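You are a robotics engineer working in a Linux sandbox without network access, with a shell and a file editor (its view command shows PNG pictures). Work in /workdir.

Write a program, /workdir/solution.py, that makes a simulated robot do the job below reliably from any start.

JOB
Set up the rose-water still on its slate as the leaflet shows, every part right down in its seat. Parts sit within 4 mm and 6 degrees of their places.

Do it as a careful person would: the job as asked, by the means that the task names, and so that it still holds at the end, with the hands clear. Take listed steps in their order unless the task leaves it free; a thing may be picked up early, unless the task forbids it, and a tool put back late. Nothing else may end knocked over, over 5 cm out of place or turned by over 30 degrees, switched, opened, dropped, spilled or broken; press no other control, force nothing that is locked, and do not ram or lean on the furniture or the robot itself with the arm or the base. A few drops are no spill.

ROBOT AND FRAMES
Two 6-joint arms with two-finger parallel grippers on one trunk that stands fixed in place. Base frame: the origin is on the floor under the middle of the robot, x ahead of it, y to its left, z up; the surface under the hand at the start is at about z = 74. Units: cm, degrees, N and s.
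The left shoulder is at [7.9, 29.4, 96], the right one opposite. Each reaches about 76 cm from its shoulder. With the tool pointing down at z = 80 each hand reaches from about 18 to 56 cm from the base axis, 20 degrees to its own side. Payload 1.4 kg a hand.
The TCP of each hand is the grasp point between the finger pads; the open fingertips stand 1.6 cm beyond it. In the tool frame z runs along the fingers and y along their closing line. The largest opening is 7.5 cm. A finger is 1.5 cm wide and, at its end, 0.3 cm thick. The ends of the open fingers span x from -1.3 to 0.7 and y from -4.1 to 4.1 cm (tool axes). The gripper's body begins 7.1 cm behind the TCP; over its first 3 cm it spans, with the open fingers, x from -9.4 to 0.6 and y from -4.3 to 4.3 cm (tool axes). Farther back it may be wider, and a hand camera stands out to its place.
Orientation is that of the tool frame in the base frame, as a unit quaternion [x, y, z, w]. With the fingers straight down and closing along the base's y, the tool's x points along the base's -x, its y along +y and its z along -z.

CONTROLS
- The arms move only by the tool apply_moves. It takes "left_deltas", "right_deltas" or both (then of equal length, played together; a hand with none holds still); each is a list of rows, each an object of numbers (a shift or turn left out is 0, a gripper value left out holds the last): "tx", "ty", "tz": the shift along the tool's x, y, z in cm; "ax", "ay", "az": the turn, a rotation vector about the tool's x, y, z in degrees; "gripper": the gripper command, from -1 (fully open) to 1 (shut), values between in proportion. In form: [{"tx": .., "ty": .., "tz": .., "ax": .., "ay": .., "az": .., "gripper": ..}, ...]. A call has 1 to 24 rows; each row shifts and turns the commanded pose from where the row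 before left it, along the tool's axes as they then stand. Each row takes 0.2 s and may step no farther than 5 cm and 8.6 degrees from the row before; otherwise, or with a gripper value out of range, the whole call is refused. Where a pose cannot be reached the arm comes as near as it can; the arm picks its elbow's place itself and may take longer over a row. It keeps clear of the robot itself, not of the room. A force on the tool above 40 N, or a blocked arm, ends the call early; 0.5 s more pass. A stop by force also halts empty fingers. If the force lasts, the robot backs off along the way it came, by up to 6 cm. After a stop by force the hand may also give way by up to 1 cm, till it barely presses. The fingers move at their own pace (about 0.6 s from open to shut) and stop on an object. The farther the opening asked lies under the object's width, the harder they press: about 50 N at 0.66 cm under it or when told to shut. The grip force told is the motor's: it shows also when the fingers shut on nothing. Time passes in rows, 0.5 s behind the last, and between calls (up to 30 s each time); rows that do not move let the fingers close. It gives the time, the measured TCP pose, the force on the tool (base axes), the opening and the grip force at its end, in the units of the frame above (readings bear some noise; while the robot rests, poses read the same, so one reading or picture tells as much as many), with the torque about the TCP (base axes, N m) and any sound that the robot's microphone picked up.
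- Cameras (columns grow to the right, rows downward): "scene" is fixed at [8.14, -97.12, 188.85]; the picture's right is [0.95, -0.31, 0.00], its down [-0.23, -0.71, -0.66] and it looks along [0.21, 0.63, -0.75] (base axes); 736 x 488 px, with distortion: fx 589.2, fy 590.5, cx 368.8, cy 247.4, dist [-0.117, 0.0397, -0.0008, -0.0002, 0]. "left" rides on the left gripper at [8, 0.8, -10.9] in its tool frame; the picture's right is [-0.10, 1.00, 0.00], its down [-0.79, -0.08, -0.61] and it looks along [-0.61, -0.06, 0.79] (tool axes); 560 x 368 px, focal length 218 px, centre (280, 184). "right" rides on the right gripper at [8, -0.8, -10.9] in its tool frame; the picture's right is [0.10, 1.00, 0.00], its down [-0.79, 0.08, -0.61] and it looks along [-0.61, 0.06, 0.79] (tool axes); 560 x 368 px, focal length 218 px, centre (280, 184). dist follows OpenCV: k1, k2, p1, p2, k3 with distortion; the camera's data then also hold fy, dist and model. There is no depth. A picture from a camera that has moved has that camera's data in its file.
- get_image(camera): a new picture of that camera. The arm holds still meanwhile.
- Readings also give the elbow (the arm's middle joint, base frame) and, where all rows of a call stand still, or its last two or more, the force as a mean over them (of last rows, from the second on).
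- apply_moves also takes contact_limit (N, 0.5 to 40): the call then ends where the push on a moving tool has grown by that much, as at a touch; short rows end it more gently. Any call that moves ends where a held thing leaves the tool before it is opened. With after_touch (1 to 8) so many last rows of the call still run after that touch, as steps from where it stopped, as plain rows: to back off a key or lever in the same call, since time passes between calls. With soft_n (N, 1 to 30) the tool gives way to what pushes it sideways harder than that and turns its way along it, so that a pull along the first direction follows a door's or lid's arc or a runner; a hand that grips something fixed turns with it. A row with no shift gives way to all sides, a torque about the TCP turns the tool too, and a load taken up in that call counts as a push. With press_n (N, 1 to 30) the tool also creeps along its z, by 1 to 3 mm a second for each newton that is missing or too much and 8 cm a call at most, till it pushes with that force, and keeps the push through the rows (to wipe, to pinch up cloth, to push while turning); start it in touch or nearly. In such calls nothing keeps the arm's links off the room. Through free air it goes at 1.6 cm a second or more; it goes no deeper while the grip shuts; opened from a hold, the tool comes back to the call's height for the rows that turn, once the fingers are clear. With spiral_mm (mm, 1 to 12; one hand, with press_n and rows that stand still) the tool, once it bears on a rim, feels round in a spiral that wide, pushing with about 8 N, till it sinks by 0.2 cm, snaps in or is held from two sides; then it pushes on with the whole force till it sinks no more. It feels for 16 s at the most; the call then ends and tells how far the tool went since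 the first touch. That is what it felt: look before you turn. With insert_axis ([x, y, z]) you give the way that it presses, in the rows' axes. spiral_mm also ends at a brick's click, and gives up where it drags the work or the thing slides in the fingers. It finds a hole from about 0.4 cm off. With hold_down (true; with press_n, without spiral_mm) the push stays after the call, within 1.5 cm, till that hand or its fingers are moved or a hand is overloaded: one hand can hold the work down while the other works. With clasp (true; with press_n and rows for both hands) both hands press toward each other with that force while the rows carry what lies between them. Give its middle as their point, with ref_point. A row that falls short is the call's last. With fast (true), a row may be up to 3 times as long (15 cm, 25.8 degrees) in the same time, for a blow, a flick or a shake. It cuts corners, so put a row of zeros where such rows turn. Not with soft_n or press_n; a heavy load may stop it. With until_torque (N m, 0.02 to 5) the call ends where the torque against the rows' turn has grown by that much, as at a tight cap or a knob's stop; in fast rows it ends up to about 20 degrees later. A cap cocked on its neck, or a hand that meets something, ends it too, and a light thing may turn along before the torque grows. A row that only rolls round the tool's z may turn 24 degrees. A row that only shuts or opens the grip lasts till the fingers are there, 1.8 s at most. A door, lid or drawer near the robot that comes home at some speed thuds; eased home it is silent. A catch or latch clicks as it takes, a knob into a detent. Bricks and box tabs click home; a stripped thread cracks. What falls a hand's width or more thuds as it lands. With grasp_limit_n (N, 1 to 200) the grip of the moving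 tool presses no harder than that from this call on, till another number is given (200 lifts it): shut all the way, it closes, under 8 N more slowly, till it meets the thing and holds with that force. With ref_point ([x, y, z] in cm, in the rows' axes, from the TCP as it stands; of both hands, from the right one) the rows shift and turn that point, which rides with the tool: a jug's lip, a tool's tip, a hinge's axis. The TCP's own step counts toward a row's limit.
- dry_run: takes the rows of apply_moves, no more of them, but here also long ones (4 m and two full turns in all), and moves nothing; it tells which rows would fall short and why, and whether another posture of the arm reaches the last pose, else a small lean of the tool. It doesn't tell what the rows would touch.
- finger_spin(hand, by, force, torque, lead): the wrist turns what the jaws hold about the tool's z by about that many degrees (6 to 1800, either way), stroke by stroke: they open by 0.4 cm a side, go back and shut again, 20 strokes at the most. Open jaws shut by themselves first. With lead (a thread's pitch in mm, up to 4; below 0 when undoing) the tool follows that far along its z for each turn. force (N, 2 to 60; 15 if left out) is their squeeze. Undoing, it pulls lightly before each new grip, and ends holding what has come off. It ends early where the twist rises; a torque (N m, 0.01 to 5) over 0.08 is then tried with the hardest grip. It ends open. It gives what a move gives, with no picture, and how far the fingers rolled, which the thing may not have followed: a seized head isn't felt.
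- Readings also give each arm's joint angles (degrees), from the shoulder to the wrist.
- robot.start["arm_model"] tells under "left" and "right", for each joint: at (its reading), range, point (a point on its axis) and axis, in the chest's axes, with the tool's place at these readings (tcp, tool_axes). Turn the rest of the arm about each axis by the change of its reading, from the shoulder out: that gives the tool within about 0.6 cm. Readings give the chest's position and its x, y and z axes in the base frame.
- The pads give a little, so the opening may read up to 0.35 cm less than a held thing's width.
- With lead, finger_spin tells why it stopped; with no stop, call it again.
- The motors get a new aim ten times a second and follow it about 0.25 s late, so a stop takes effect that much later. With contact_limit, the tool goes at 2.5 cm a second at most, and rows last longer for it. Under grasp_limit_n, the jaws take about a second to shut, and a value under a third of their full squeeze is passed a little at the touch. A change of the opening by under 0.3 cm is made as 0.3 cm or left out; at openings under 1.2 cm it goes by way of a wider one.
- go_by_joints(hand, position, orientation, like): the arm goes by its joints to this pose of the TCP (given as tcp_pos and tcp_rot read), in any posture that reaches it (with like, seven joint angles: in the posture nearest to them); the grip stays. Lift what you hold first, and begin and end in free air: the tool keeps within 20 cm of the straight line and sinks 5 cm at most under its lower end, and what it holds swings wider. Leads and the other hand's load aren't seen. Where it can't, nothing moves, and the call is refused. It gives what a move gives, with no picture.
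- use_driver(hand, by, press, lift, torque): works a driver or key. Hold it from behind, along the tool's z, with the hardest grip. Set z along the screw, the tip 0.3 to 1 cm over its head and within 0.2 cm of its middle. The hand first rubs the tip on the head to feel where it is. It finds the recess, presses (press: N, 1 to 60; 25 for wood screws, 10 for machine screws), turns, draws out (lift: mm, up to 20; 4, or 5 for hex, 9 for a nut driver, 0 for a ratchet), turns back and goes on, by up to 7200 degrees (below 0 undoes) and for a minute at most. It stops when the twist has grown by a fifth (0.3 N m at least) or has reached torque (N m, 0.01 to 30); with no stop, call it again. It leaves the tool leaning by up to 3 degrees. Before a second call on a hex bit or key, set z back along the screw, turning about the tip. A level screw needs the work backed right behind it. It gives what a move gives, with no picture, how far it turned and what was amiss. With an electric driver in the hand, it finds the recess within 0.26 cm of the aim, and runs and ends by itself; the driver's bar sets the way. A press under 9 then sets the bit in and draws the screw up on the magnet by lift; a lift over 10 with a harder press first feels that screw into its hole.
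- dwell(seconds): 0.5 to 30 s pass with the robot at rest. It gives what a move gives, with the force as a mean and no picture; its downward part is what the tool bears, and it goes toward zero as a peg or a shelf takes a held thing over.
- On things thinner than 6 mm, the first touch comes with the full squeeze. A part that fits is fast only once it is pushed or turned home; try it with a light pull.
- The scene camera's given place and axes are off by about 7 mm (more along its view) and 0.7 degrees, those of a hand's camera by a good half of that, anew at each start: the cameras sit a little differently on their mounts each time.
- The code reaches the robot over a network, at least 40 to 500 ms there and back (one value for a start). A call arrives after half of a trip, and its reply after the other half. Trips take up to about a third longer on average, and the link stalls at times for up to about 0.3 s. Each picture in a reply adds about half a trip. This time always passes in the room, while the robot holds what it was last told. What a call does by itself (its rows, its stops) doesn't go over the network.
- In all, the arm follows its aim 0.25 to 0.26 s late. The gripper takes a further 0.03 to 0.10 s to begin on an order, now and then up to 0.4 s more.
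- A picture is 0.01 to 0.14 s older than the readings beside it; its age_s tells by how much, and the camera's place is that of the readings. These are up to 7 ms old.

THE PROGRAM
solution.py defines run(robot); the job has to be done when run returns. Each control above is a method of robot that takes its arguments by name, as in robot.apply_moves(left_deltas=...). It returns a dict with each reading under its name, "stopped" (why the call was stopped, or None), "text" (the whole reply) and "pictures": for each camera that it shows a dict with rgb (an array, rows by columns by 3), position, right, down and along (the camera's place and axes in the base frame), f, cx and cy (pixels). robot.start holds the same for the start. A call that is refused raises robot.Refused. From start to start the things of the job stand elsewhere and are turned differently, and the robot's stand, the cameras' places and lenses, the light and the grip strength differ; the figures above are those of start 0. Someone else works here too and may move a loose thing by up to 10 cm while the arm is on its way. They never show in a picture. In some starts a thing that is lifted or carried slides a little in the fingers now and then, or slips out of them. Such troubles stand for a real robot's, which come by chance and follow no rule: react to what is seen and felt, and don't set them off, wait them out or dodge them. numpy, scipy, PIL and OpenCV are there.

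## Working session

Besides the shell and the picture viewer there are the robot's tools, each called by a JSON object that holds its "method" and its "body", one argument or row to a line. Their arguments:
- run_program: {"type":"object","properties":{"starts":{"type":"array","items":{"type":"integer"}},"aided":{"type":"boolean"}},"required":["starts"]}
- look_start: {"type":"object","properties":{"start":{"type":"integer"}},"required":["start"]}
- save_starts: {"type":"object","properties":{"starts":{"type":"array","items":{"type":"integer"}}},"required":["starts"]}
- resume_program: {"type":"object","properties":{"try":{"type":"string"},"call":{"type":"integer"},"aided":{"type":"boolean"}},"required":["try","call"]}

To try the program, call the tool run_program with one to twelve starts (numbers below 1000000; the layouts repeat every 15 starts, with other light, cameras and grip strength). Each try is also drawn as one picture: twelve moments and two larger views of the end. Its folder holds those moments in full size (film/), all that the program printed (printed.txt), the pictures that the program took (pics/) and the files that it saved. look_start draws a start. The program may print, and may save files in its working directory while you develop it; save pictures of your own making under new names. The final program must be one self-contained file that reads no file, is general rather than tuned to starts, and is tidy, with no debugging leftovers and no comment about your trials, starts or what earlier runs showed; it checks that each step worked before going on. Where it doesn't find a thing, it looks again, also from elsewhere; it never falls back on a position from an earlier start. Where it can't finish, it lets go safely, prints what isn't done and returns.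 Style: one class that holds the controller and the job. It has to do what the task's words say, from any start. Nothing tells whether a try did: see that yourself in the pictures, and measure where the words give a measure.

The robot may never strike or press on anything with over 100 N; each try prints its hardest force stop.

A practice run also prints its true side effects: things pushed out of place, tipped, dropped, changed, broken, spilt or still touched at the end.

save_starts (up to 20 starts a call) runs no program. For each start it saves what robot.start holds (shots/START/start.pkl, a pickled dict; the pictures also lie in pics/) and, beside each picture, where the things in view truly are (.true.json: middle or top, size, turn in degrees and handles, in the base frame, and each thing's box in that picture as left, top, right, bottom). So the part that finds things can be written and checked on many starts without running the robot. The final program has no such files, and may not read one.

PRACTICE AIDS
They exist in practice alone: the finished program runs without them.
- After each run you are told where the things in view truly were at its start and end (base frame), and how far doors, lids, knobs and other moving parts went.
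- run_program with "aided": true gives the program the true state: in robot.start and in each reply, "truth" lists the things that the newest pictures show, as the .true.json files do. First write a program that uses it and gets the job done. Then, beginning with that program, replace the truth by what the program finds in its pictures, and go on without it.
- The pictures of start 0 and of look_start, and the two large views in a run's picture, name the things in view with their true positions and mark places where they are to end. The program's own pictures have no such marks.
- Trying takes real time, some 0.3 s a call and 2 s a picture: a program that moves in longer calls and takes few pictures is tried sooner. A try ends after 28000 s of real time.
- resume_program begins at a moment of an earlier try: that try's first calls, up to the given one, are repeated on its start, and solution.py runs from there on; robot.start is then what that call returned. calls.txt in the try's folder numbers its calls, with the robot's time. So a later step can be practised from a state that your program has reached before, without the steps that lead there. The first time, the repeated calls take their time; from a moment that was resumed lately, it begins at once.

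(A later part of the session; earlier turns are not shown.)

View /workdir/v/m0.png

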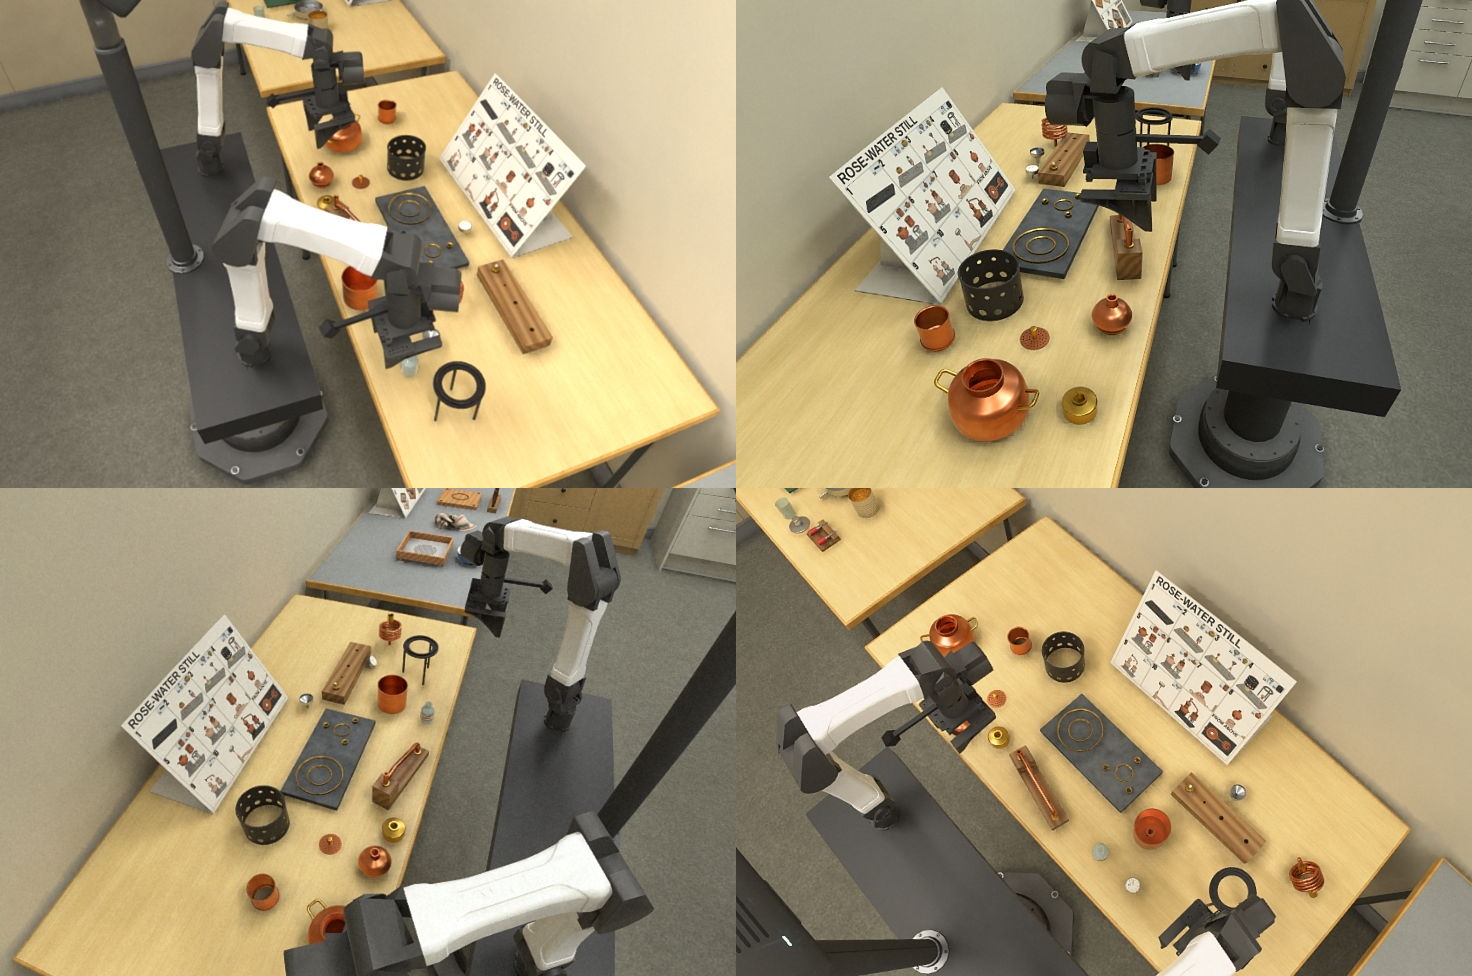

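{"method": "look_start", "body": {
  "start": 3
}}

```text
time_s: 0.0
left_tcp_pos: [28.13, 27.78, 100.47]
left_tcp_rot: [0.001, 1.0, 0.003, 0.002]
left_ft_force: [-0.5, 0.7, -0.2]
left_wrist_torque: [0.01, -0.01, 0.0]
left_grip_width: 7.5
left_gripper_force: 0.1
left_joint angles: [5.0, -1.3, 0.0, 100.2, 80.9, 90.3, 5.0]
left_elbow: [7.41, 29.9, 122.38]
right_tcp_pos: [31.19, -36.34, 96.91]
right_tcp_rot: [0.001, 1.0, 0.0, -0.005]
right_ft_force: [0.6, 0.1, 0.9]
right_wrist_torque: [0.01, 0.01, 0.02]
right_grip_width: 7.5
right_gripper_force: 0.1
right_joint angles: [-12.1, 7.3, 0.0, 99.4, 73.9, 90.1, -11.9]
right_elbow: [11.19, -31.11, 122.2]
chest position: [0.01, 0.0, 95.99]
chest axes: [[1.0, 0.0, 0.0], [0.0, 1.0, 0.0], [0.0, 0.0, 1.0]]
pictures: runs/002_start3/pics/000_scene.png, runs/002_start3/pics/000_right.png, runs/002_start3/pics/000_left.png
```

View /workdir/runs/002_start3/pics/000_scene.png

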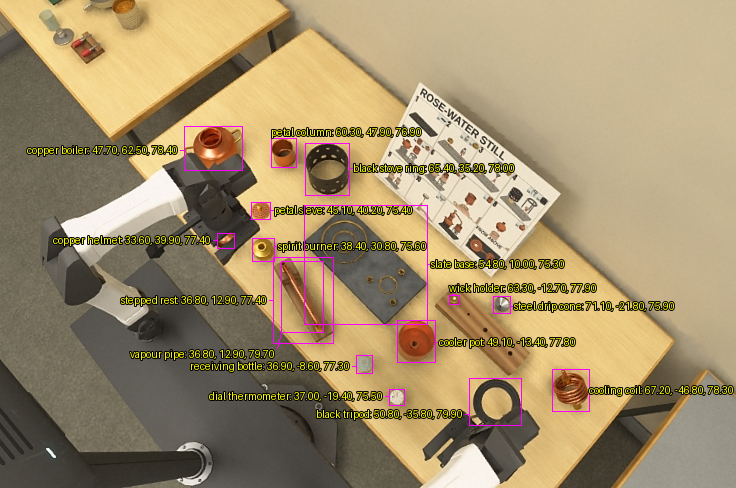

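```bash
cd /workdir; ls -R runs; python3 -c "
import json,cv2,numpy as np
for s in range(15):
    c=json.load(open(f'shots/{s}/pics/000_scene.json')); print(s,c['position'],c['along'],c['f'],c['dist'], cv2.imread(f'shots/{s}/pics/000_scene.png').shape, json.load(open(f'shots/{s}/pics/000_left.json'))['f'], cv2.imread(f'shots/{s}/pics/000_left.png').shape)
"
```

```text
runs:
002_start3

runs/002_start3:
pics

runs/002_start3/pics:
000_left.json
000_left.png
000_right.json
000_right.png
000_scene.json
000_scene.png
0 [8.14, -97.12, 188.85] [0.2068, 0.6292, -0.7492] 589.2 [-0.117, 0.0397, -0.0008, -0.0002, 0] (488, 736, 3) 217.8 (368, 560, 3)
1 [21.21, 91.76, 141.55] [0.1951, -0.764, -0.6151] 504.0 [-0.117, 0.0397, -0.0008, -0.0002, 0] (488, 736, 3) 217.8 (368, 560, 3)
2 [26.88, 57.72, 169.08] [0.2077, -0.6168, -0.7592] 458.9 [-0.117, 0.0397, -0.0008, -0.0002, 0] (488, 736, 3) 217.8 (368, 560, 3)
3 [23.63, -22.25, 201.54] [0.2534, 0.2649, -0.9304] 521.4 [-0.117, 0.0397, -0.0008, -0.0002, 0] (488, 736, 3) 217.8 (368, 560, 3)
4 [8.29, 46.08, 176.51] [0.399, -0.4802, -0.7811] 523.8 [-0.117, 0.0397, -0.0008, -0.0002, 0] (488, 736, 3) 217.8 (368, 560, 3)
5 [25.69, -66.56, 168.25] [0.238, 0.5428, -0.8055] 394.6 [-0.117, 0.0397, -0.0008, -0.0002, 0] (488, 736, 3) 217.8 (368, 560, 3)
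6 [-19.2, 93.45, 222.09] [0.3745, -0.5442, -0.7507] 589.2 [-0.117, 0.0397, -0.0008, -0.0002, 0] (488, 736, 3) 217.8 (368, 560, 3)
7 [-60.47, -106.35, 201.62] [0.6039, 0.5133, -0.6098] 589.2 [-0.117, 0.0397, -0.0008, -0.0002, 0] (488, 736, 3) 217.8 (368, 560, 3)
8 [-9.22, 104.76, 220.1] [0.3175, -0.5814, -0.7492] 589.2 [-0.117, 0.0397, -0.0008, -0.0002, 0] (488, 736, 3) 217.8 (368, 560, 3)
9 [2.8, -94.13, 191.42] [0.3553, 0.5657, -0.7441] 589.2 [-0.117, 0.0397, -0.0008, -0.0002, 0] (488, 736, 3) 217.8 (368, 560, 3)
10 [1.7, 69.56, 201.8] [0.3144, -0.4862, -0.8153] 559.9 [-0.117, 0.0397, -0.0008, -0.0002, 0] (488, 736, 3) 217.8 (368, 560, 3)
11 [23.9, 72.68, 169.71] [0.1942, -0.5467, -0.8145] 375.9 [-0.117, 0.0397, -0.0008, -0.0002, 0] (488, 736, 3) 217.8 (368, 560, 3)
12 [-8.28, 119.62, 158.08] [0.43, -0.7234, -0.5402] 589.2 [-0.117, 0.0397, -0.0008, -0.0002, 0] (488, 736, 3) 217.8 (368, 560, 3)
13 [15.5, -0.43, 187.45] [0.2712, 0.0905, -0.9582] 478.6 [-0.117, 0.0397, -0.0008, -0.0002, 0] (488, 736, 3) 217.8 (368, 560, 3)
14 [-12.11, 73.54, 197.62] [0.376, -0.4707, -0.7982] 589.2 [-0.117, 0.0397, -0.0008, -0.0002, 0] (488, 736, 3) 217.8 (368, 560, 3)
```

View /workdir/v/m1.png

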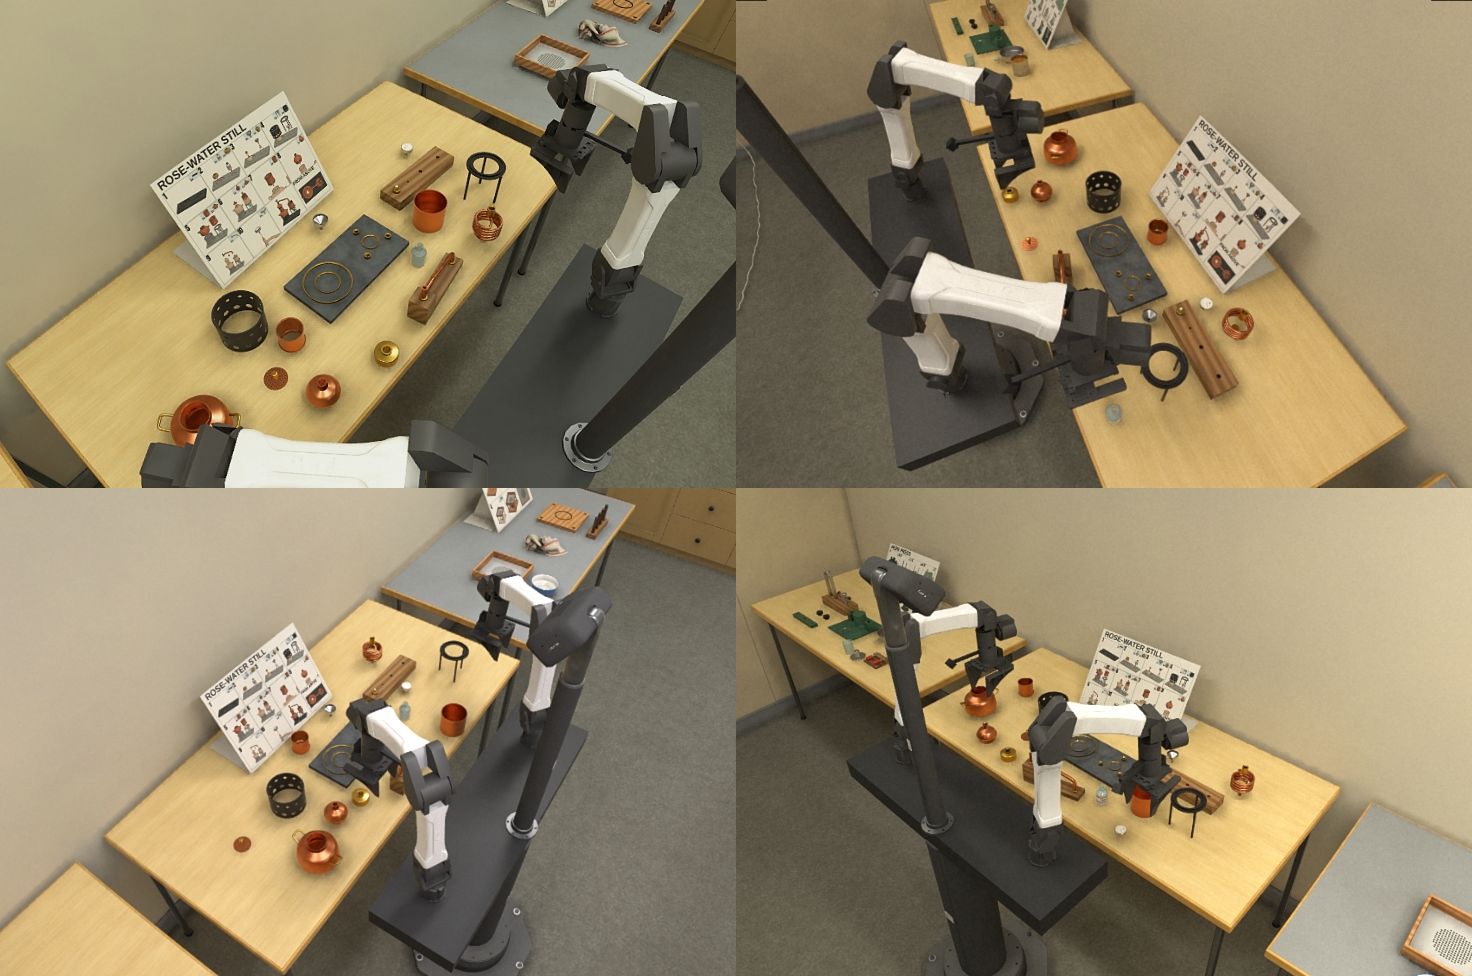

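```bash
cd /workdir; cat > kin.py <<'EOF'
import numpy as np, cv2, json
from scipy.spatial.transform import Rotation as Rot
def unit(v):
    v=np.asarray(v,float); return v/np.linalg.norm(v)
def rot(axis,deg): return Rot.from_rotvec(unit(axis)*np.radians(deg)).as_matrix()
DOWN=np.diag([-1.,1,-1])
def tool_rot(yaw,pitch,roll=0):
    "yaw: heading of the lean, pitch: lean from straight down, roll about tool z"
    return rot([0,0,1],yaw)@rot([0,1,0],-pitch)@DOWN@rot([0,0,1],roll)
L1,L2,A2,L3,L4,OFF=26.4,25.224,13.76,7.4,16.6,4.41
LO=np.array([-148,-88,2,-88,2,-118.]);HI=np.array([173,118,175,88,178,118.])
def fk(side,q):
    s=1 if side=='left' else -1
    q1,q2,q4,q5,q6,q7=q
    B=rot([0,0,1],-s*q1); o=np.array([6,30*s,96.])
    d=lambda a:B@np.array([np.sin(np.radians(a)),0,np.cos(np.radians(a))])
    sh=o+B@[2,0,0]; el=sh+L1*d(q2); wr=el+L2*d(q2+q4-A2); w=wr+L3*d(q2+q4+q5)
    R=B@rot([0,1,0],q2+q4+q5-180)@rot([1,0,0],s*(q6-90))@rot([0,0,1],s*q7)@DOWN
    return w+R@[OFF,0,L4],R,(sh,el,wr,w)
def ik(side,p,R):
    s=1 if side=='left' else -1
    w=np.asarray(p)-R@[OFF,0,L4]-[6,30*s,96.]
    a=np.degrees(np.arctan2(w[1],w[0])); B=rot([0,0,1],a)
    M=B.T@R@DOWN
    ty,tx,tz=Rot.from_matrix(M).as_euler('YXZ',degrees=True)
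    t=np.radians(ty+180); w=B.T@w
    r=w[0]-2-L3*np.sin(t); h=w[2]-L3*np.cos(t); D=np.hypot(r,h)
    c=(D*D-L1*L1-L2*L2)/(2*L1*L2)
    if abs(c)>1: return None
    e=np.arccos(c); q2=np.degrees(np.arctan2(r,h)-np.arctan2(L2*np.sin(e),L1+L2*c)); q4=np.degrees(e)+A2
    return np.array([-s*a,q2,q4,ty+180-q2-q4,90+s*tx,s*tz])
def Kd(c):
    return np.array([[c['f'],0,c['cx']],[0,c.get('fy',c['f']),c['cy']],[0,0,1.]]),np.array(c.get('dist',[0]*5),float)
def ray(c,uv):
    K,d=Kd(c); n=cv2.undistortPoints(np.array(uv,float).reshape(-1,1,2),K,d).reshape(-1,2)
    return np.c_[n,np.ones(len(n))]@np.array([c['right'],c['down'],c['along']])
def hit(c,uv,z):
    r=ray(c,uv); p=np.array(c['position']); return p+r*((z-p[2])/r[:,2:3])
def proj(c,P):
    K,d=Kd(c); X=(np.array(P,float).reshape(-1,3)-c['position'])@np.array([c['right'],c['down'],c['along']]).T
    return cv2.projectPoints(X,np.zeros(3),np.zeros(3),K,d)[0].reshape(-1,2)
EOF
python3 -c "
from kin import *
import pickle
np.set_printoptions(precision=2,suppress=True)
for s in range(6):
  d=pickle.load(open(f'shots/{s}/start.pkl','rb'))
  for h in ('left','right'):
    q=np.delete(d['arm_model'][h]['at'],2); p,R,_=fk(h,q); Rm=Rot.from_quat(d[h+'_tcp_rot']).as_matrix()
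    print(s,h,p-d[h+'_tcp_pos'],np.degrees(Rot.from_matrix(R@Rm.T).as_rotvec()),ik(h,d[h+'_tcp_pos'],Rm)-q, d[h+'_tcp_pos'])
c=json.load(open('shots/0/pics/000_scene.json'))
print(hit(c,[[441,160],[512,255],[571,238]],74))
print(hit(c,[[376,197],[425,186],[468,262]],75.6))
print(hit(c,[[266,96],[457,71],[718,411]],74))
for z in (90,95,98,100): print(hit(c,[[494,74],[586,166]],z))
"
```

```text
0 left [-0.03  0.01  0.04] [ 0.05 -0.06  0.02] [-0.02  0.12 -0.04 -0.03 -0.07 -0.04] [33.12, 20.79, 97.16]
0 right [-0.01  0.    0.03] [-0.03 -0.03  0.  ] [-0.01  0.06 -0.01 -0.02 -0.02 -0.  ] [28.66, -42.88, 96.77]
1 left [0.   0.01 0.04] [-0.02  0.03 -0.01] [ 0.03 -0.02  0.1  -0.11  0.02  0.03] [30.28, 25.25, 97.18]
1 right [-0.04 -0.01  0.03] [0.04 0.07 0.  ] [ 0.05  0.01  0.05 -0.13  0.02  0.05] [30.93, -37.66, 99.13]
2 left [-0.01 -0.01  0.03] [0.02 0.05 0.04] [-0.02 -0.01  0.07 -0.1  -0.04 -0.05] [27.09, 45.05, 99.9]
2 right [-0.01  0.01  0.02] [ 0.02 -0.04 -0.02] [ 0.03  0.04 -0.   -0.02  0.04  0.01] [25.45, -47.3, 99.34]
3 left [-0.   -0.    0.04] [-0.01  0.01  0.05] [ 0.01 -0.01  0.1  -0.1   0.01 -0.04] [28.13, 27.78, 100.47]
3 right [-0.   -0.    0.02] [ 0.04  0.08 -0.02] [ 0.02 -0.08  0.11 -0.12  0.02  0.  ] [31.19, -36.34, 96.91]
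4 left [-0.02  0.01  0.03] [ 0.03 -0.05  0.01] [ 0.03  0.08 -0.   -0.02 -0.    0.02] [27.25, 44.74, 97.01]
4 right [-0.   -0.02  0.02] [ 0.05 -0.    0.05] [ 0.05 -0.04  0.09 -0.08  0.04  0.1 ] [25.45, -47.99, 97.12]
5 left [0.01 0.   0.03] [ 0.    0.09 -0.02] [ 0.03 -0.09  0.16 -0.16  0.05  0.05] [30.46, 13.72, 97.24]
5 right [-0.   -0.02  0.04] [-0.08 -0.02  0.  ] [ 0.    0.05  0.04 -0.03 -0.06  0.01] [27.52, -44.27, 96.98]
[[ 71.4   25.81  74.  ]
 [ 74.26 -14.75  74.  ]
 [ 92.29 -14.4   74.  ]]
[[ 47.12  15.07  75.6 ]
 [ 61.75  15.02  75.6 ]
 [ 61.61 -14.47  75.6 ]]
[[ 28.    75.6   74.  ]
 [ 96.34  69.66  74.  ]
 [ 97.1  -69.35  74.  ]]
[[94.36 41.5  90.  ]
 [97.92 -4.98 90.  ]]
[[90.   34.49 95.  ]
 [93.38 -9.64 95.  ]]
[[ 87.39  30.28  98.  ]
 [ 90.66 -12.43  98.  ]]
[[ 85.64  27.48 100.  ]
 [ 88.84 -14.3  100.  ]]
```

```bash
cd /workdir; sed -i 's/7.4,16.6,4.41/7.4,16.63,4.41/' kin.py; cat > ex1.py <<'EOF'
import os,sys,time,pickle
def run(robot):
    np.set_printoptions(precision=2,suppress=True,linewidth=200)
    print(os.getcwd(),os.listdir('.'),os.path.exists('/workdir/kin.py'),sys.version,cv2.__version__,np.__version__,os.cpu_count())
    print([m for m in dir(robot) if not m.startswith('_')])
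    print(robot.start.get('truth'))
    CAM={'left':np.array([8,.8,-10.9]),'right':np.array([8,-.8,-10.9])}
    def go(h,p,R):
        q=ik(h,p,R); print('goto',h,np.array(p),q)
        r=robot.go_by_joints(hand=h,position=[float(x) for x in p],orientation=[float(x) for x in Rot.from_matrix(R).as_quat()])
        Rm=Rot.from_quat(r[h+'_tcp_rot']).as_matrix()
        print('  t',r['time_s'],'err',np.array(r[h+'_tcp_pos'])-p,np.degrees(Rot.from_matrix(Rm@R.T).as_rotvec()),r[h+'_ft_force'],r['stopped'],list(r.get('pictures',{})))
        return r
    for h,ys in (('left',(20,8)),('right',(-9,2))):
        s=1 if h=='left' else -1
        go(h,np.array([45,ys[0],105.]),tool_rot(0,50))
        for y in ys:
            for cx,cz in ((68,103),(63,95),(59,89)):
                R=tool_rot(4,58); p=np.array([cx,y,cz])-R@CAM[h]
                try: go(h,p,R)
                except robot.Refused as e: print('refused',e); continue
                r=robot.get_image(camera=h)
            go(h,np.array([55,y,105.]),tool_rot(0,50))
        print(r['text'])
        go(h,np.array([33,35*s,105.]),tool_rot(0,0))
    r=robot.apply_moves(left_deltas=[{'tx':0}]*3)
    print(r['text']); print(list(r['pictures']))
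    r=robot.get_image(camera='scene')
    print(r.get('truth'))
EOF
cat kin.py ex1.py > solution.py
```

```text
(no output)
```

{"method": "run_program", "body": {
  "starts": [0],
  "aided": true
}}

```text
start 0: the program crashed; ended at 9 s after 11 calls; force stops 0; side effects: none; picture: runs/003_start0/film.png
truly, at the start (base frame, cm): spirit burner middle [34.0, 17.0, 75.6], turned -85.0 degrees; wick holder middle [66.5, -20.5, 77.9], turned -90.0 degrees; black stove ring middle [60.6, 25.6, 78.0], turned 0.0 degrees; copper boiler middle [46.6, 43.3, 78.4], turned -141.0 degrees; petal sieve middle [46.0, 23.6, 75.4], turned 92.0 degrees; petal column middle [63.4, 49.8, 76.9], turned 87.0 degrees; copper helmet middle [35.5, 27.7, 77.4], turned -86.0 degrees; receiving bottle middle [37.2, -37.7, 77.3], turned 175.0 degrees; steel drip cone middle [44.2, -33.0, 75.9], turned 127.0 degrees; black tripod middle [42.7, -49.6, 79.9], turned -137.0 degrees; cooler pot middle [33.3, -14.9, 77.8], turned -178.0 degrees; cooling coil middle [51.9, -24.0, 79.9], turned -92.0 degrees; vapour pipe middle [38.3, 2.2, 79.7], turned -65.0 degrees; dial thermometer middle [65.9, -4.0, 75.5], turned -69.0 degrees; stepped rest middle [38.3, 2.2, 77.4], turned -65.0 degrees; slate base middle [54.8, 0.0, 75.3], turned -90.0 degrees
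truly, at the end (base frame, cm): spirit burner middle [34.0, 17.0, 75.6], turned -85.0 degrees; wick holder middle [66.5, -20.5, 77.9], turned -90.0 degrees; black stove ring middle [60.6, 25.6, 78.0], turned 0.0 degrees; copper boiler middle [46.6, 43.3, 78.4], turned -141.0 degrees; petal sieve middle [46.0, 23.6, 75.4], turned 92.0 degrees; petal column middle [63.4, 49.8, 76.9], turned 87.0 degrees; copper helmet middle [35.5, 27.7, 77.4], turned -86.0 degrees; receiving bottle middle [37.2, -37.7, 77.3], turned 175.0 degrees; steel drip cone middle [44.2, -33.0, 75.9], turned 127.0 degrees; black tripod middle [42.7, -49.6, 79.9], turned -137.0 degrees; cooler pot middle [33.3, -14.9, 77.8], turned -178.0 degrees; cooling coil middle [51.9, -24.0, 79.9], turned -92.0 degrees; vapour pipe middle [38.3, 2.2, 79.7], turned -65.0 degrees; dial thermometer middle [65.9, -4.0, 75.5], turned -69.0 degrees; slate base middle [54.8, 0.0, 75.3], turned -90.0 degrees; stepped rest middle [38.3, 2.2, 77.4], turned -65.0 degrees
[51.9, -24.0, 79.9], 'size': [7.4, 7.4, 11.8], 'yaw': -92.0, 'tilt': 0, 'foot_top_z': [74.0, 85.8]}, {'name': 'vapour pipe', 'centre': [38.3, 2.2, 79.7], 'size': [17.9, 1.9, 10.1], 'yaw': -65.0, 'tilt': 0, 'foot_top_z': [74.6, 84.8]}, {'name': 'dial thermometer', 'centre': [65.9, -4.0, 75.5], 'size': [3.5, 3.5, 3.1], 'yaw': -69.0, 'tilt': 0, 'foot_top_z': [74.0, 77.1]}, {'name': 'stepped rest', 'centre': [38.3, 2.2, 77.4], 'size': [20.4, 4.8, 6.8], 'yaw': -65.0, 'tilt': 0, 'foot_top_z': [74.0, 80.8]}, {'name': 'slate base', 'centre': [54.8, 0.0, 75.3], 'size': [30.0, 15.0, 2.6], 'yaw': -90.0, 'tilt': 0, 'foot_top_z': [74.0, 76.6]}]
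goto left [ 45.  20. 105.] [ 18.97  -4.21 104.22  31.57 104.42  12.46]
  t 1.2 err [ 0.16 -0.01  0.01] [-0.4   0.2   0.32] [2.0, -0.9, 1.5] None []
goto left [ 81.51  20.14 104.01] None
refused it found no way there; nothing moved
goto left [76.51 20.14 96.01] None
refused it found no way there; nothing moved
goto left [72.51 20.14 90.01] [ 11.03  58.7   52.19  12.01 102.71   8.1 ]
  t 3.8 err [-0.28 -0.06  0.49] [-0.08  0.3   0.15] [-5.4, -0.1, 0.0] None []
goto left [ 55.  20. 105.] [ 14.35  16.9   80.82  33.17 100.94   9.34]
  t 5.8 err [0.44 0.17 0.48] [ 0.01 -1.44  0.26] [0.8, -0.6, 1.1] None []
goto left [ 81.51   8.14 104.01] None
refused it found no way there; nothing moved
goto left [76.51  8.14 96.01] None
refused it found no way there; nothing moved
goto left [72.51  8.14 90.01] None
refused it found no way there; nothing moved
goto left [ 55.   8. 105.] [ 29.37  29.08  62.94  41.89 112.07  19.89]
  t 8.2 err [-0.11  0.12  0.18] [-0.28 -0.05 -0.76] [-1.9, 1.9, -1.3] None []
taken
goto left [ 33.  35. 105.] [-9.04 12.34 74.74 92.92 90.   -9.04]
Traceback (most recent call last):
  File "solution.py", line 66, in run
    go(h,np.array([33,35*s,105.]),tool_rot(0,0))
    ~~^^^^^^^^^^^^^^^^^^^^^^^^^^^^^^^^^^^^^^^^^^
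  File "solution.py", line 51, in go
    r=robot.go_by_joints(hand=h,position=[float(x) for x in p],orientation=[float(x) for x in Rot.from_matrix(R).as_quat()])
Refused: it found no way there; nothing moved
```

```bash
cd /workdir; ls -R runs/003_start0 | head -50; head -c 900 runs/003_start0/printed.txt; echo; cat runs/003_start0/calls.txt | cut -c1-200
```

```text
runs/003_start0:
calls.txt
film
film.png
pics
printed.txt
solution.py

runs/003_start0/film:
00_0s.png
01_0s.png
02_0s.png
03_6s.png
04_6s.png
05_6s.png
06_6s.png
07_6s.png
08_6s.png
09_9s.png
10_9s.png
11_9s.png

runs/003_start0/pics:
000_left.json
000_left.png
000_right.json
000_right.png
000_scene.json
000_scene.png
005_left.json
005_left.png
/workdir/runs/003_start0 ['.link', 'solution.py', 'printed.txt', 'pics'] True 3.13.15 (main, Aug  5 2026, 12:25:43) [GCC 15.3.0] 4.12.0 2.3.5 2
['Refused', 'start']
[{'name': 'spirit burner', 'centre': [34.0, 17.0, 75.6], 'size': [5.4, 5.4, 3.2], 'yaw': -85.0, 'tilt': 0, 'foot_top_z': [74.0, 77.2]}, {'name': 'wick holder', 'centre': [66.5, -20.5, 77.9], 'size': [2.2, 2.2, 2.9], 'yaw': -90.0, 'tilt': 0, 'foot_top_z': [76.4, 79.3]}, {'name': 'black stove ring', 'centre': [60.6, 25.6, 78.0], 'size': [11.0, 11.0, 8.0], 'yaw': 0.0, 'tilt': 0, 'foot_top_z': [74.0, 82.0]}, {'name': 'copper boiler', 'centre': [46.6, 43.3, 78.4], 'size': [16.6, 12.1, 8.8], 'yaw': -141.0, 'tilt': 0, 'foot_top_z': [74.0, 82.8]}, {'name': 'petal sieve', 'centre': [46.0, 23.6, 75.4], 'size': [5.2, 5.2, 2.8], 'yaw': 92.0, 'tilt': 0, 'foot_top_z': [74.0, 76.8]}, {'name': 'petal column', 'centre': [63.4, 49.8, 76.9], 's
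1 1.2 s go_by_joints
2 3.8 s go_by_joints
3 4.1 s get_image
4 5.8 s go_by_joints
5 8.2 s go_by_joints
```

View /workdir/runs/003_start0/pics/005_left.png

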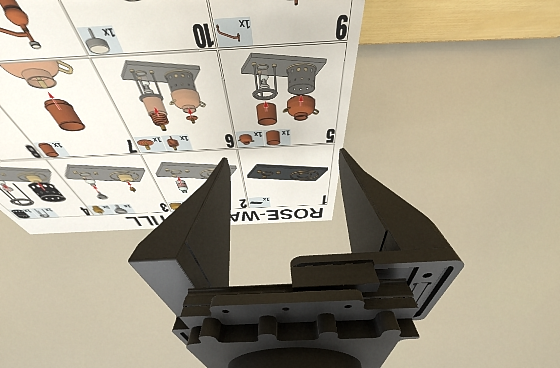

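```bash
cd /workdir; cat >> kin.py <<'EOF'
CAM={'left':np.array([8,.8,-10.9]),'right':np.array([8,-.8,-10.9])}
def ok(side,p,R,m=2):
    q=ik(side,p,R)
    return q is not None and (q>LO+m).all() and (q<HI-m).all() and q[2]>22
EOF
cat > exlib.py <<'EOF'
from kin import *
import pickle
np.set_printoptions(precision=2,suppress=True,linewidth=200)
class X:
    def __init__(s,robot): s.r=robot; s.log=[]; s.last=robot.start
    def go(s,h,p,R,quiet=False):
        p=np.array(p,float)
        if not ok(h,p,R): print('no ik',h,p); return None
        try: r=s.r.go_by_joints(hand=h,position=[float(x) for x in p],orientation=[float(x) for x in Rot.from_matrix(R).as_quat()])
        except s.r.Refused as e: print('refused',h,p,e); return None
        Rm=Rot.from_quat(r[h+'_tcp_rot']).as_matrix(); s.last=r
        if not quiet or r['stopped']: print(h,p,'t',r['time_s'],'err',np.array(r[h+'_tcp_pos'])-p,np.degrees(Rot.from_matrix(Rm@R.T).as_rotvec()),r[h+'_ft_force'],r['stopped'])
        return r
    def snap(s,cam,tag=''):
        r=s.r.get_image(camera=cam); p=dict(r['pictures'][cam])
        s.log.append(dict(cam=cam,tag=tag,pic=p,read={k:v for k,v in s.last.items() if k not in('pictures','text')},rep={k:v for k,v in r.items() if k not in('pictures',)}))
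        return r
    def save(s): pickle.dump(s.log,open('log.pkl','wb'))
def viewpose(h,target,dist,yaw,pitch,roll=0,off=20):
    "camera at dist from target, target seen off degrees above the picture's middle"
    R=tool_rot(yaw,pitch,roll); a=np.radians(37.6-off)
    d=R@np.array([-np.sin(a),0,np.cos(a)])
    return np.array(target)-dist*d-R@CAM[h],R
EOF
cat > solution.py <<'EOF'
import sys; sys.path.insert(0,'/workdir')
from exlib import *
def run(robot):
    x=X(robot)
    A=np.array([71.4,25.8,74]);B=np.array([74.3,-14.8,74]);U=np.array([14.,1,24])
    for h,cols in (('left',(0,1)),('right',(3,2))):
        s=1 if h=='left' else -1
        x.go(h,[45,20*s,105],tool_rot(0,50))
        for c in cols:
            for row in (0,1,2):
                T=A+(B-A)*(c+.5)/4+U*(0.75-0.3*row)
                done=False
                for d in range(14,30):
                    for pitch in (55,50,45,40,35,30):
                        yaw=np.degrees(np.arctan2(T[1]-30*s,T[0]-6))*.7
                        p,R=viewpose(h,T,d,yaw,pitch,off=15)
                        n=unit(np.cross(B-A,U))
                        if ok(h,p,R) and abs((p-A)@n)>5.5 and p[2]>84 and (p+R@CAM[h])[2]>87:
                            done=True;break
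                    if done:break
                print(c,row,d,pitch,done)
                if done and x.go(h,p,R): x.snap(h,f'leaf{c}{row}')
            x.go(h,[55,T[1],105],tool_rot(0,50))
        x.go(h,[38,35*s,102],tool_rot(0,10))
    r=robot.apply_moves(left_deltas=[{'tx':0}]*3)
    print(r['text']); print(list(r['pictures']))
    r=x.snap('scene'); print(r['text'],r.keys())
    x.save()
EOF
```

```text
(no output)
```

{"method": "run_program", "body": {
  "starts": [0],
  "aided": true
}}

```text
start 0: the program ran to its end; ended at 33 s after 30 calls; force stops 0; side effects: none; picture: runs/004_start0/film.png
truly, at the start (base frame, cm): spirit burner middle [34.0, 17.0, 75.6], turned -85.0 degrees; wick holder middle [66.5, -20.5, 77.9], turned -90.0 degrees; black stove ring middle [60.6, 25.6, 78.0], turned 0.0 degrees; copper boiler middle [46.6, 43.3, 78.4], turned -141.0 degrees; petal sieve middle [46.0, 23.6, 75.4], turned 92.0 degrees; petal column middle [63.4, 49.8, 76.9], turned 87.0 degrees; copper helmet middle [35.5, 27.7, 77.4], turned -86.0 degrees; receiving bottle middle [37.2, -37.7, 77.3], turned 175.0 degrees; steel drip cone middle [44.2, -33.0, 75.9], turned 127.0 degrees; black tripod middle [42.7, -49.6, 79.9], turned -137.0 degrees; cooler pot middle [33.3, -14.9, 77.8], turned -178.0 degrees; cooling coil middle [51.9, -24.0, 79.9], turned -92.0 degrees; vapour pipe middle [38.3, 2.2, 79.7], turned -65.0 degrees; dial thermometer middle [65.9, -4.0, 75.5], turned -69.0 degrees; stepped rest middle [38.3, 2.2, 77.4], turned -65.0 degrees; slate base middle [54.8, 0.0, 75.3], turned -90.0 degrees
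truly, at the end (base frame, cm): wick holder middle [66.5, -20.5, 77.9], turned -90.0 degrees; black stove ring middle [60.6, 25.6, 78.0], turned 0.0 degrees; copper boiler middle [46.6, 43.3, 78.4], turned -141.0 degrees; petal column middle [63.4, 49.8, 76.9], turned 87.0 degrees; copper helmet middle [35.5, 27.7, 77.4], turned -86.0 degrees; receiving bottle middle [37.2, -37.7, 77.3], turned 175.0 degrees; steel drip cone middle [44.2, -33.0, 75.9], turned 127.0 degrees; black tripod middle [42.7, -49.6, 79.9], turned -137.0 degrees; cooler pot middle [33.3, -14.9, 77.8], turned -178.0 degrees; cooling coil middle [51.9, -24.0, 79.9], turned -92.0 degrees; vapour pipe middle [38.3, 2.2, 79.7], turned -65.0 degrees; dial thermometer middle [65.9, -4.0, 75.5], turned -69.0 degrees; drilled rest middle [66.5, -30.2, 75.7], turned -90.0 degrees; stepped rest middle [38.3, 2.2, 77.4], turned -65.0 degrees
5 err [ 0.05  0.51 -1.06] [0.52 0.42 0.3 ] [12.5, -1.8, -0.7] None
left [ 55.    20.88 105.  ] t 8.5 err [ 0.44  0.09 -0.14] [ 0.   -0.41  0.  ] [2.4, 0.3, 1.1] None
1 0 27 55 True
left [70.18 12.67 98.1 ] t 10.2 err [0.18 0.35 1.26] [-0.43 -1.23  0.97] [5.9, -1.5, 2.8] None
1 1 20 55 True
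left [72.72 11.31 89.4 ] t 11.9 err [-0.37  0.54 -0.59] [0.39 1.53 0.79] [-9.4, 3.4, -0.9] None
1 2 23 40 True
left [67.28 11.33 84.98] t 13.5 err [ 0.4   0.24 -0.69] [ 0.09 -0.66  0.18] [11.2, -3.0, -0.8] None
left [ 55.    10.72 105.  ] t 15.5 err [ 0.45 -0.24  0.04] [-0.53 -0.41 -0.5 ] [0.7, 0.1, 0.2] None
left [ 38.  35. 102.] t 16.9 err [ 0.53 -0.07 -0.02] [ 0.46 -0.67  0.04] [3.0, -0.6, 1.8] None
right [ 45. -20. 105.] t 18.5 err [ 0.2  -0.1  -0.16] [-0.35  0.56  0.21] [1.9, -1.1, 0.8] None
3 0 29 30 False
3 1 22 55 True
right [ 72.26 -10.    89.83] t 20.6 err [-0.29  0.11  0.73] [ 0.1   0.33 -0.23] [-3.5, -0.7, 0.4] None
3 2 25 45 True
right [ 66.32 -10.71  85.08] t 22.5 err [ 0.06 -0.25 -0.68] [-0.47  0.79 -0.23] [8.7, 2.3, 0.6] None
right [ 55.    -9.57 105.  ] t 24.4 err [0.43 0.27 1.58] [ 1.35 -2.36  0.63] [1.5, 0.2, 2.5] None
2 0 29 30 False
2 1 25 55 True
right [68.81 -1.35 90.47] t 26.0 err [-0.45  0.01 -0.83] [-0.49  1.29 -0.42] [-8.5, -3.9, -1.2] None
2 2 25 45 True
right [65.74 -1.45 85.08] t 27.6 err [ 0.43 -0.15  1.08] [ 0.23 -1.36 -0.22] [3.8, 2.1, 0.7] None
right [ 55.     0.58 105.  ] t 29.5 err [0.17 0.37 1.91] [ 1.92 -2.46  0.77] [-0.6, -0.3, 1.1] None
right [ 38. -35. 102.] t 31.2 err [ 0.44  0.03 -0.53] [-0.43  0.24 -0.38] [2.7, 0.4, -0.1] None
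time_s: 32.6
left_tcp_pos: [38.29, 35.01, 101.9]
left_tcp_rot: [-0.001, 0.996, 0.002, 0.089]
left_ft_force: [1.3, -1.1, 0.5]
left_mean force: [1.16, -0.55, 0.2]
left_wrist_torque: [-0.01, -0.07, 0.05]
left_grip_width: 7.5
left_gripper_force: 0.1
left_joint angles: [-8.4, 13.0, 0.0, 80.3, 76.6, 88.7, -8.2]
left_elbow: [13.81, 31.18, 121.7]
right_tcp_pos: [37.92, -34.97, 101.17]
right_tcp_rot: [0.005, 0.997, -0.003, 0.078]
right_ft_force: [-0.9, 0.7, -3.2]
right_mean force: [-1.25, 0.87, -3.45]
right_wrist_torque: [-0.05, -0.06, -0.08]
right_grip_width: 7.5
right_gripper_force: 0.1
right_joint angles: [-8.3, 13.1, 0.0, 81.8, 76.2, 89.1, -7.7]
right_elbow: [13.88, -31.1, 121.7]
left joints allow a turn about the tool's z of: [110.0, -130.0]
chest position: [0.01, -0.0, 95.99]
chest axes: [[1.0, 0.0, 0.0], [0.0, 1.0, 0.0], [0.0, 0.0, 1.0]]
[]
taken dict_keys(['stopped', 'text', 'taken', 'truth', 'pictures'])
```

```bash
cd /workdir; python3 -c "
import pickle,cv2,numpy as np
from kin import *
L=pickle.load(open('runs/004_start0/log.pkl','rb'))
ims=[]
for e in L:
    if e['cam']=='scene': continue
    c=e['pic']; print(e['tag'])
    A=np.array([71.4,25.8,74]);B=np.array([74.3,-14.8,74]);U=np.array([14.,1,24])
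    col,row=int(e['tag'][4]),int(e['tag'][5])
    T=A+(B-A)*(col+.5)/4+U*(0.75-0.3*row)
    ex=unit(B-A); ey=unit(U-(U@ex)*ex)
    u,v=np.meshgrid(np.linspace(-7.5,7.5,500),np.linspace(7,-7,466))
    P=T+u[...,None]*ex+v[...,None]*ey
    m=proj(c,P).reshape(466,500,2).astype(np.float32)
    ims.append(cv2.remap(c['rgb'][...,::-1],m[...,0],m[...,1],cv2.INTER_CUBIC))
while len(ims)%3: ims.append(ims[0]*0)
cv2.imwrite('v/a.png',np.vstack([np.hstack(ims[i:i+3]) for i in range(0,len(ims),3)]))
"
```

```text
leaf00
leaf01
leaf02
leaf10
leaf11
leaf12
leaf31
leaf32
leaf21
leaf22
```

View /workdir/v/a.png

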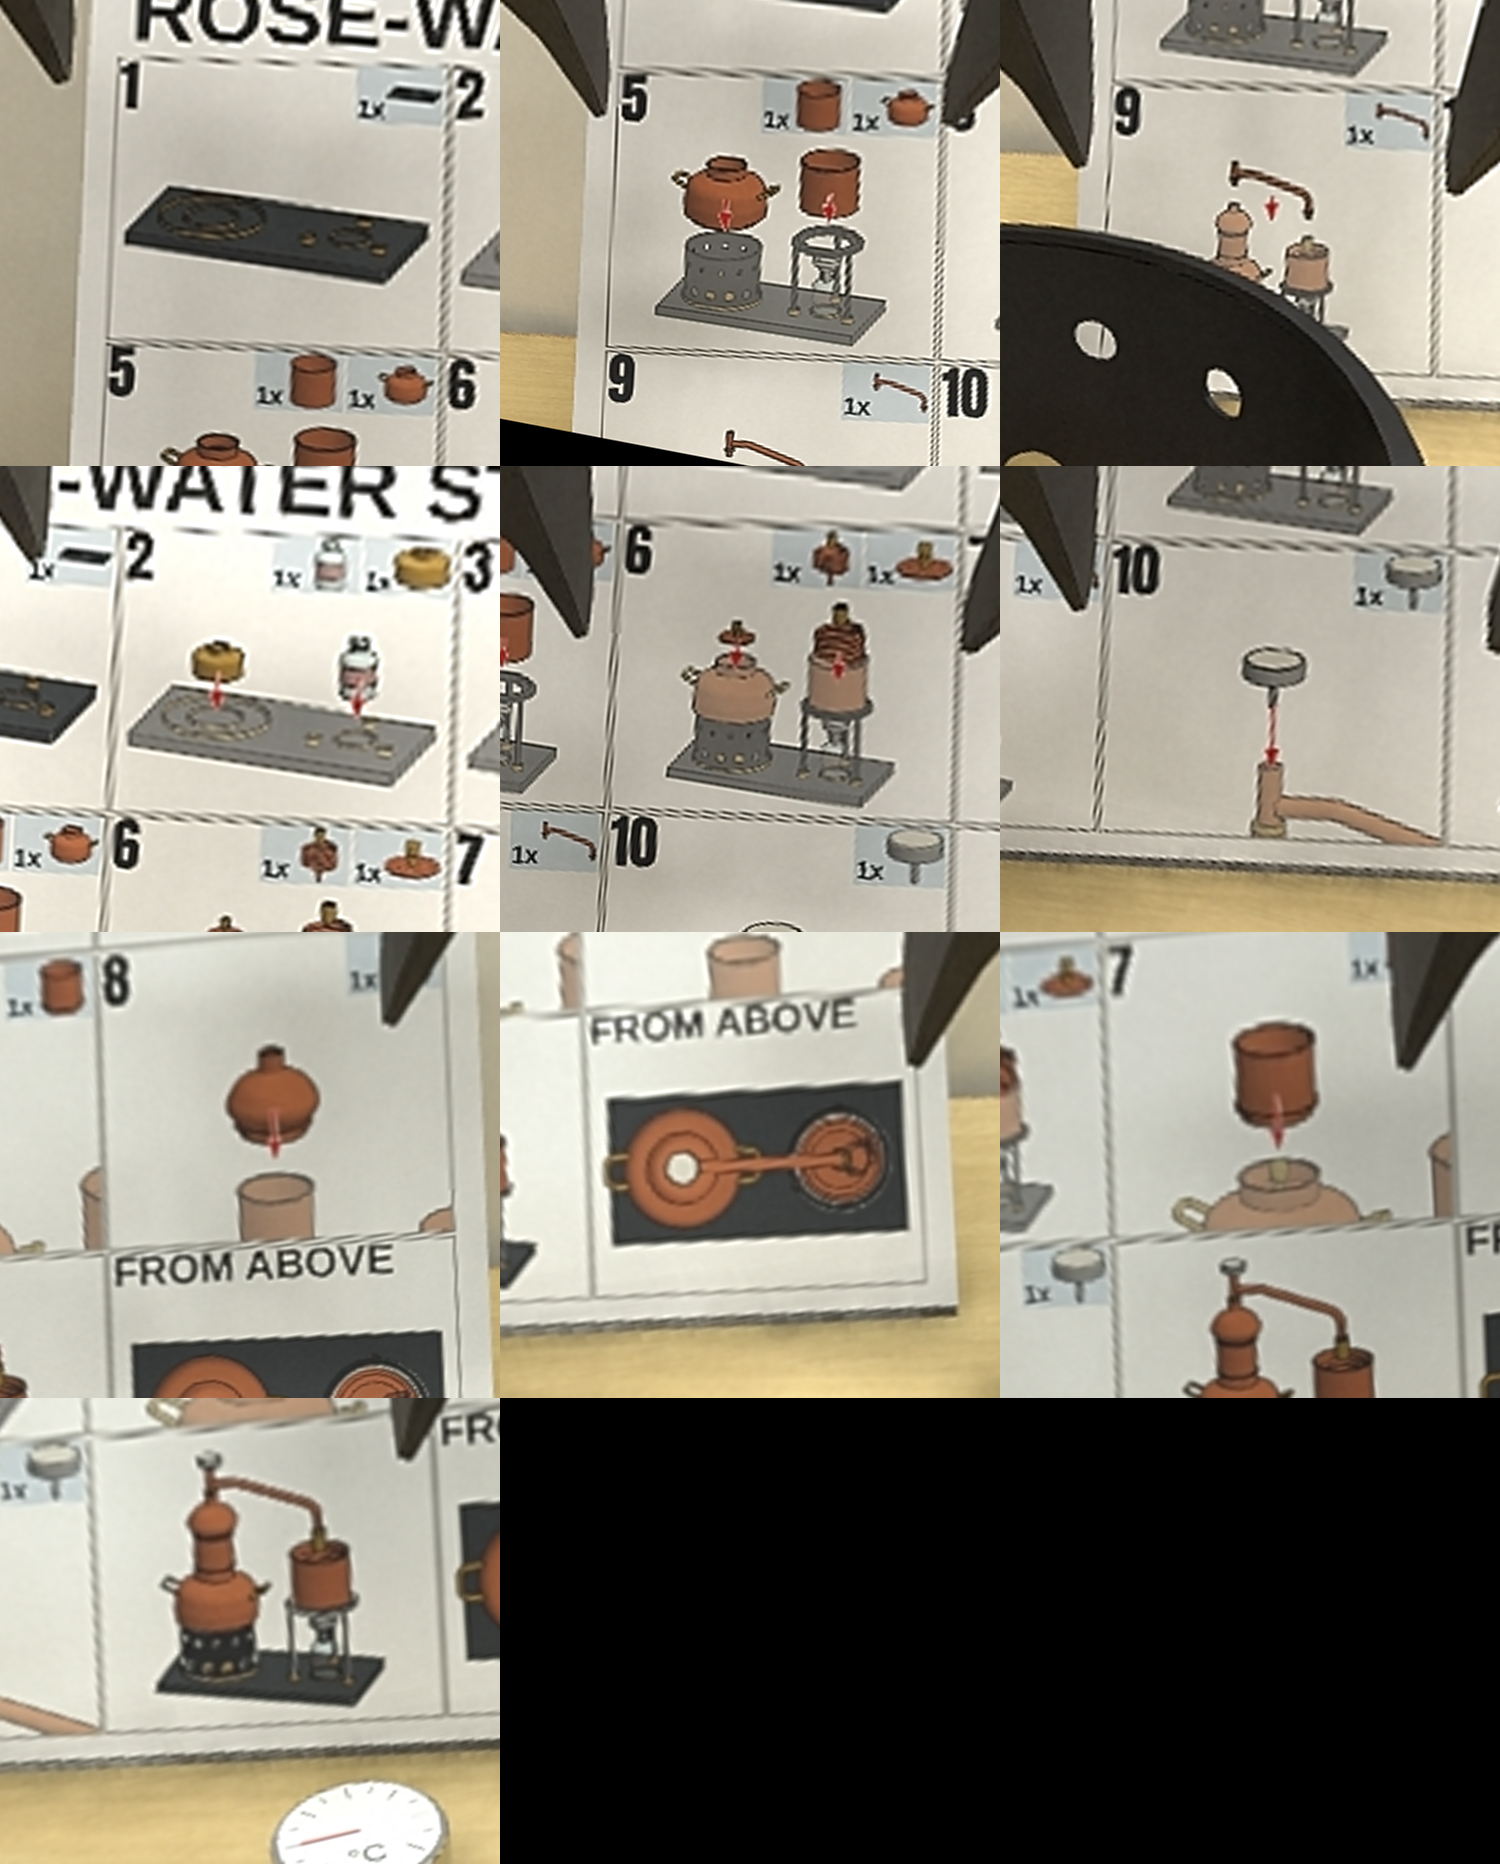

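```bash
cd /workdir
python3 -c "
import cv2,glob
for f in sorted(glob.glob('runs/004_start0/film/*'))[:2]+['runs/004_start0/film.png']: print(f,cv2.imread(f).shape)"
```

```text
runs/004_start0/film/00_0s.png (400, 640, 3)
runs/004_start0/film/01_5s.png (400, 640, 3)
runs/004_start0/film.png (1000, 1280, 3)
```

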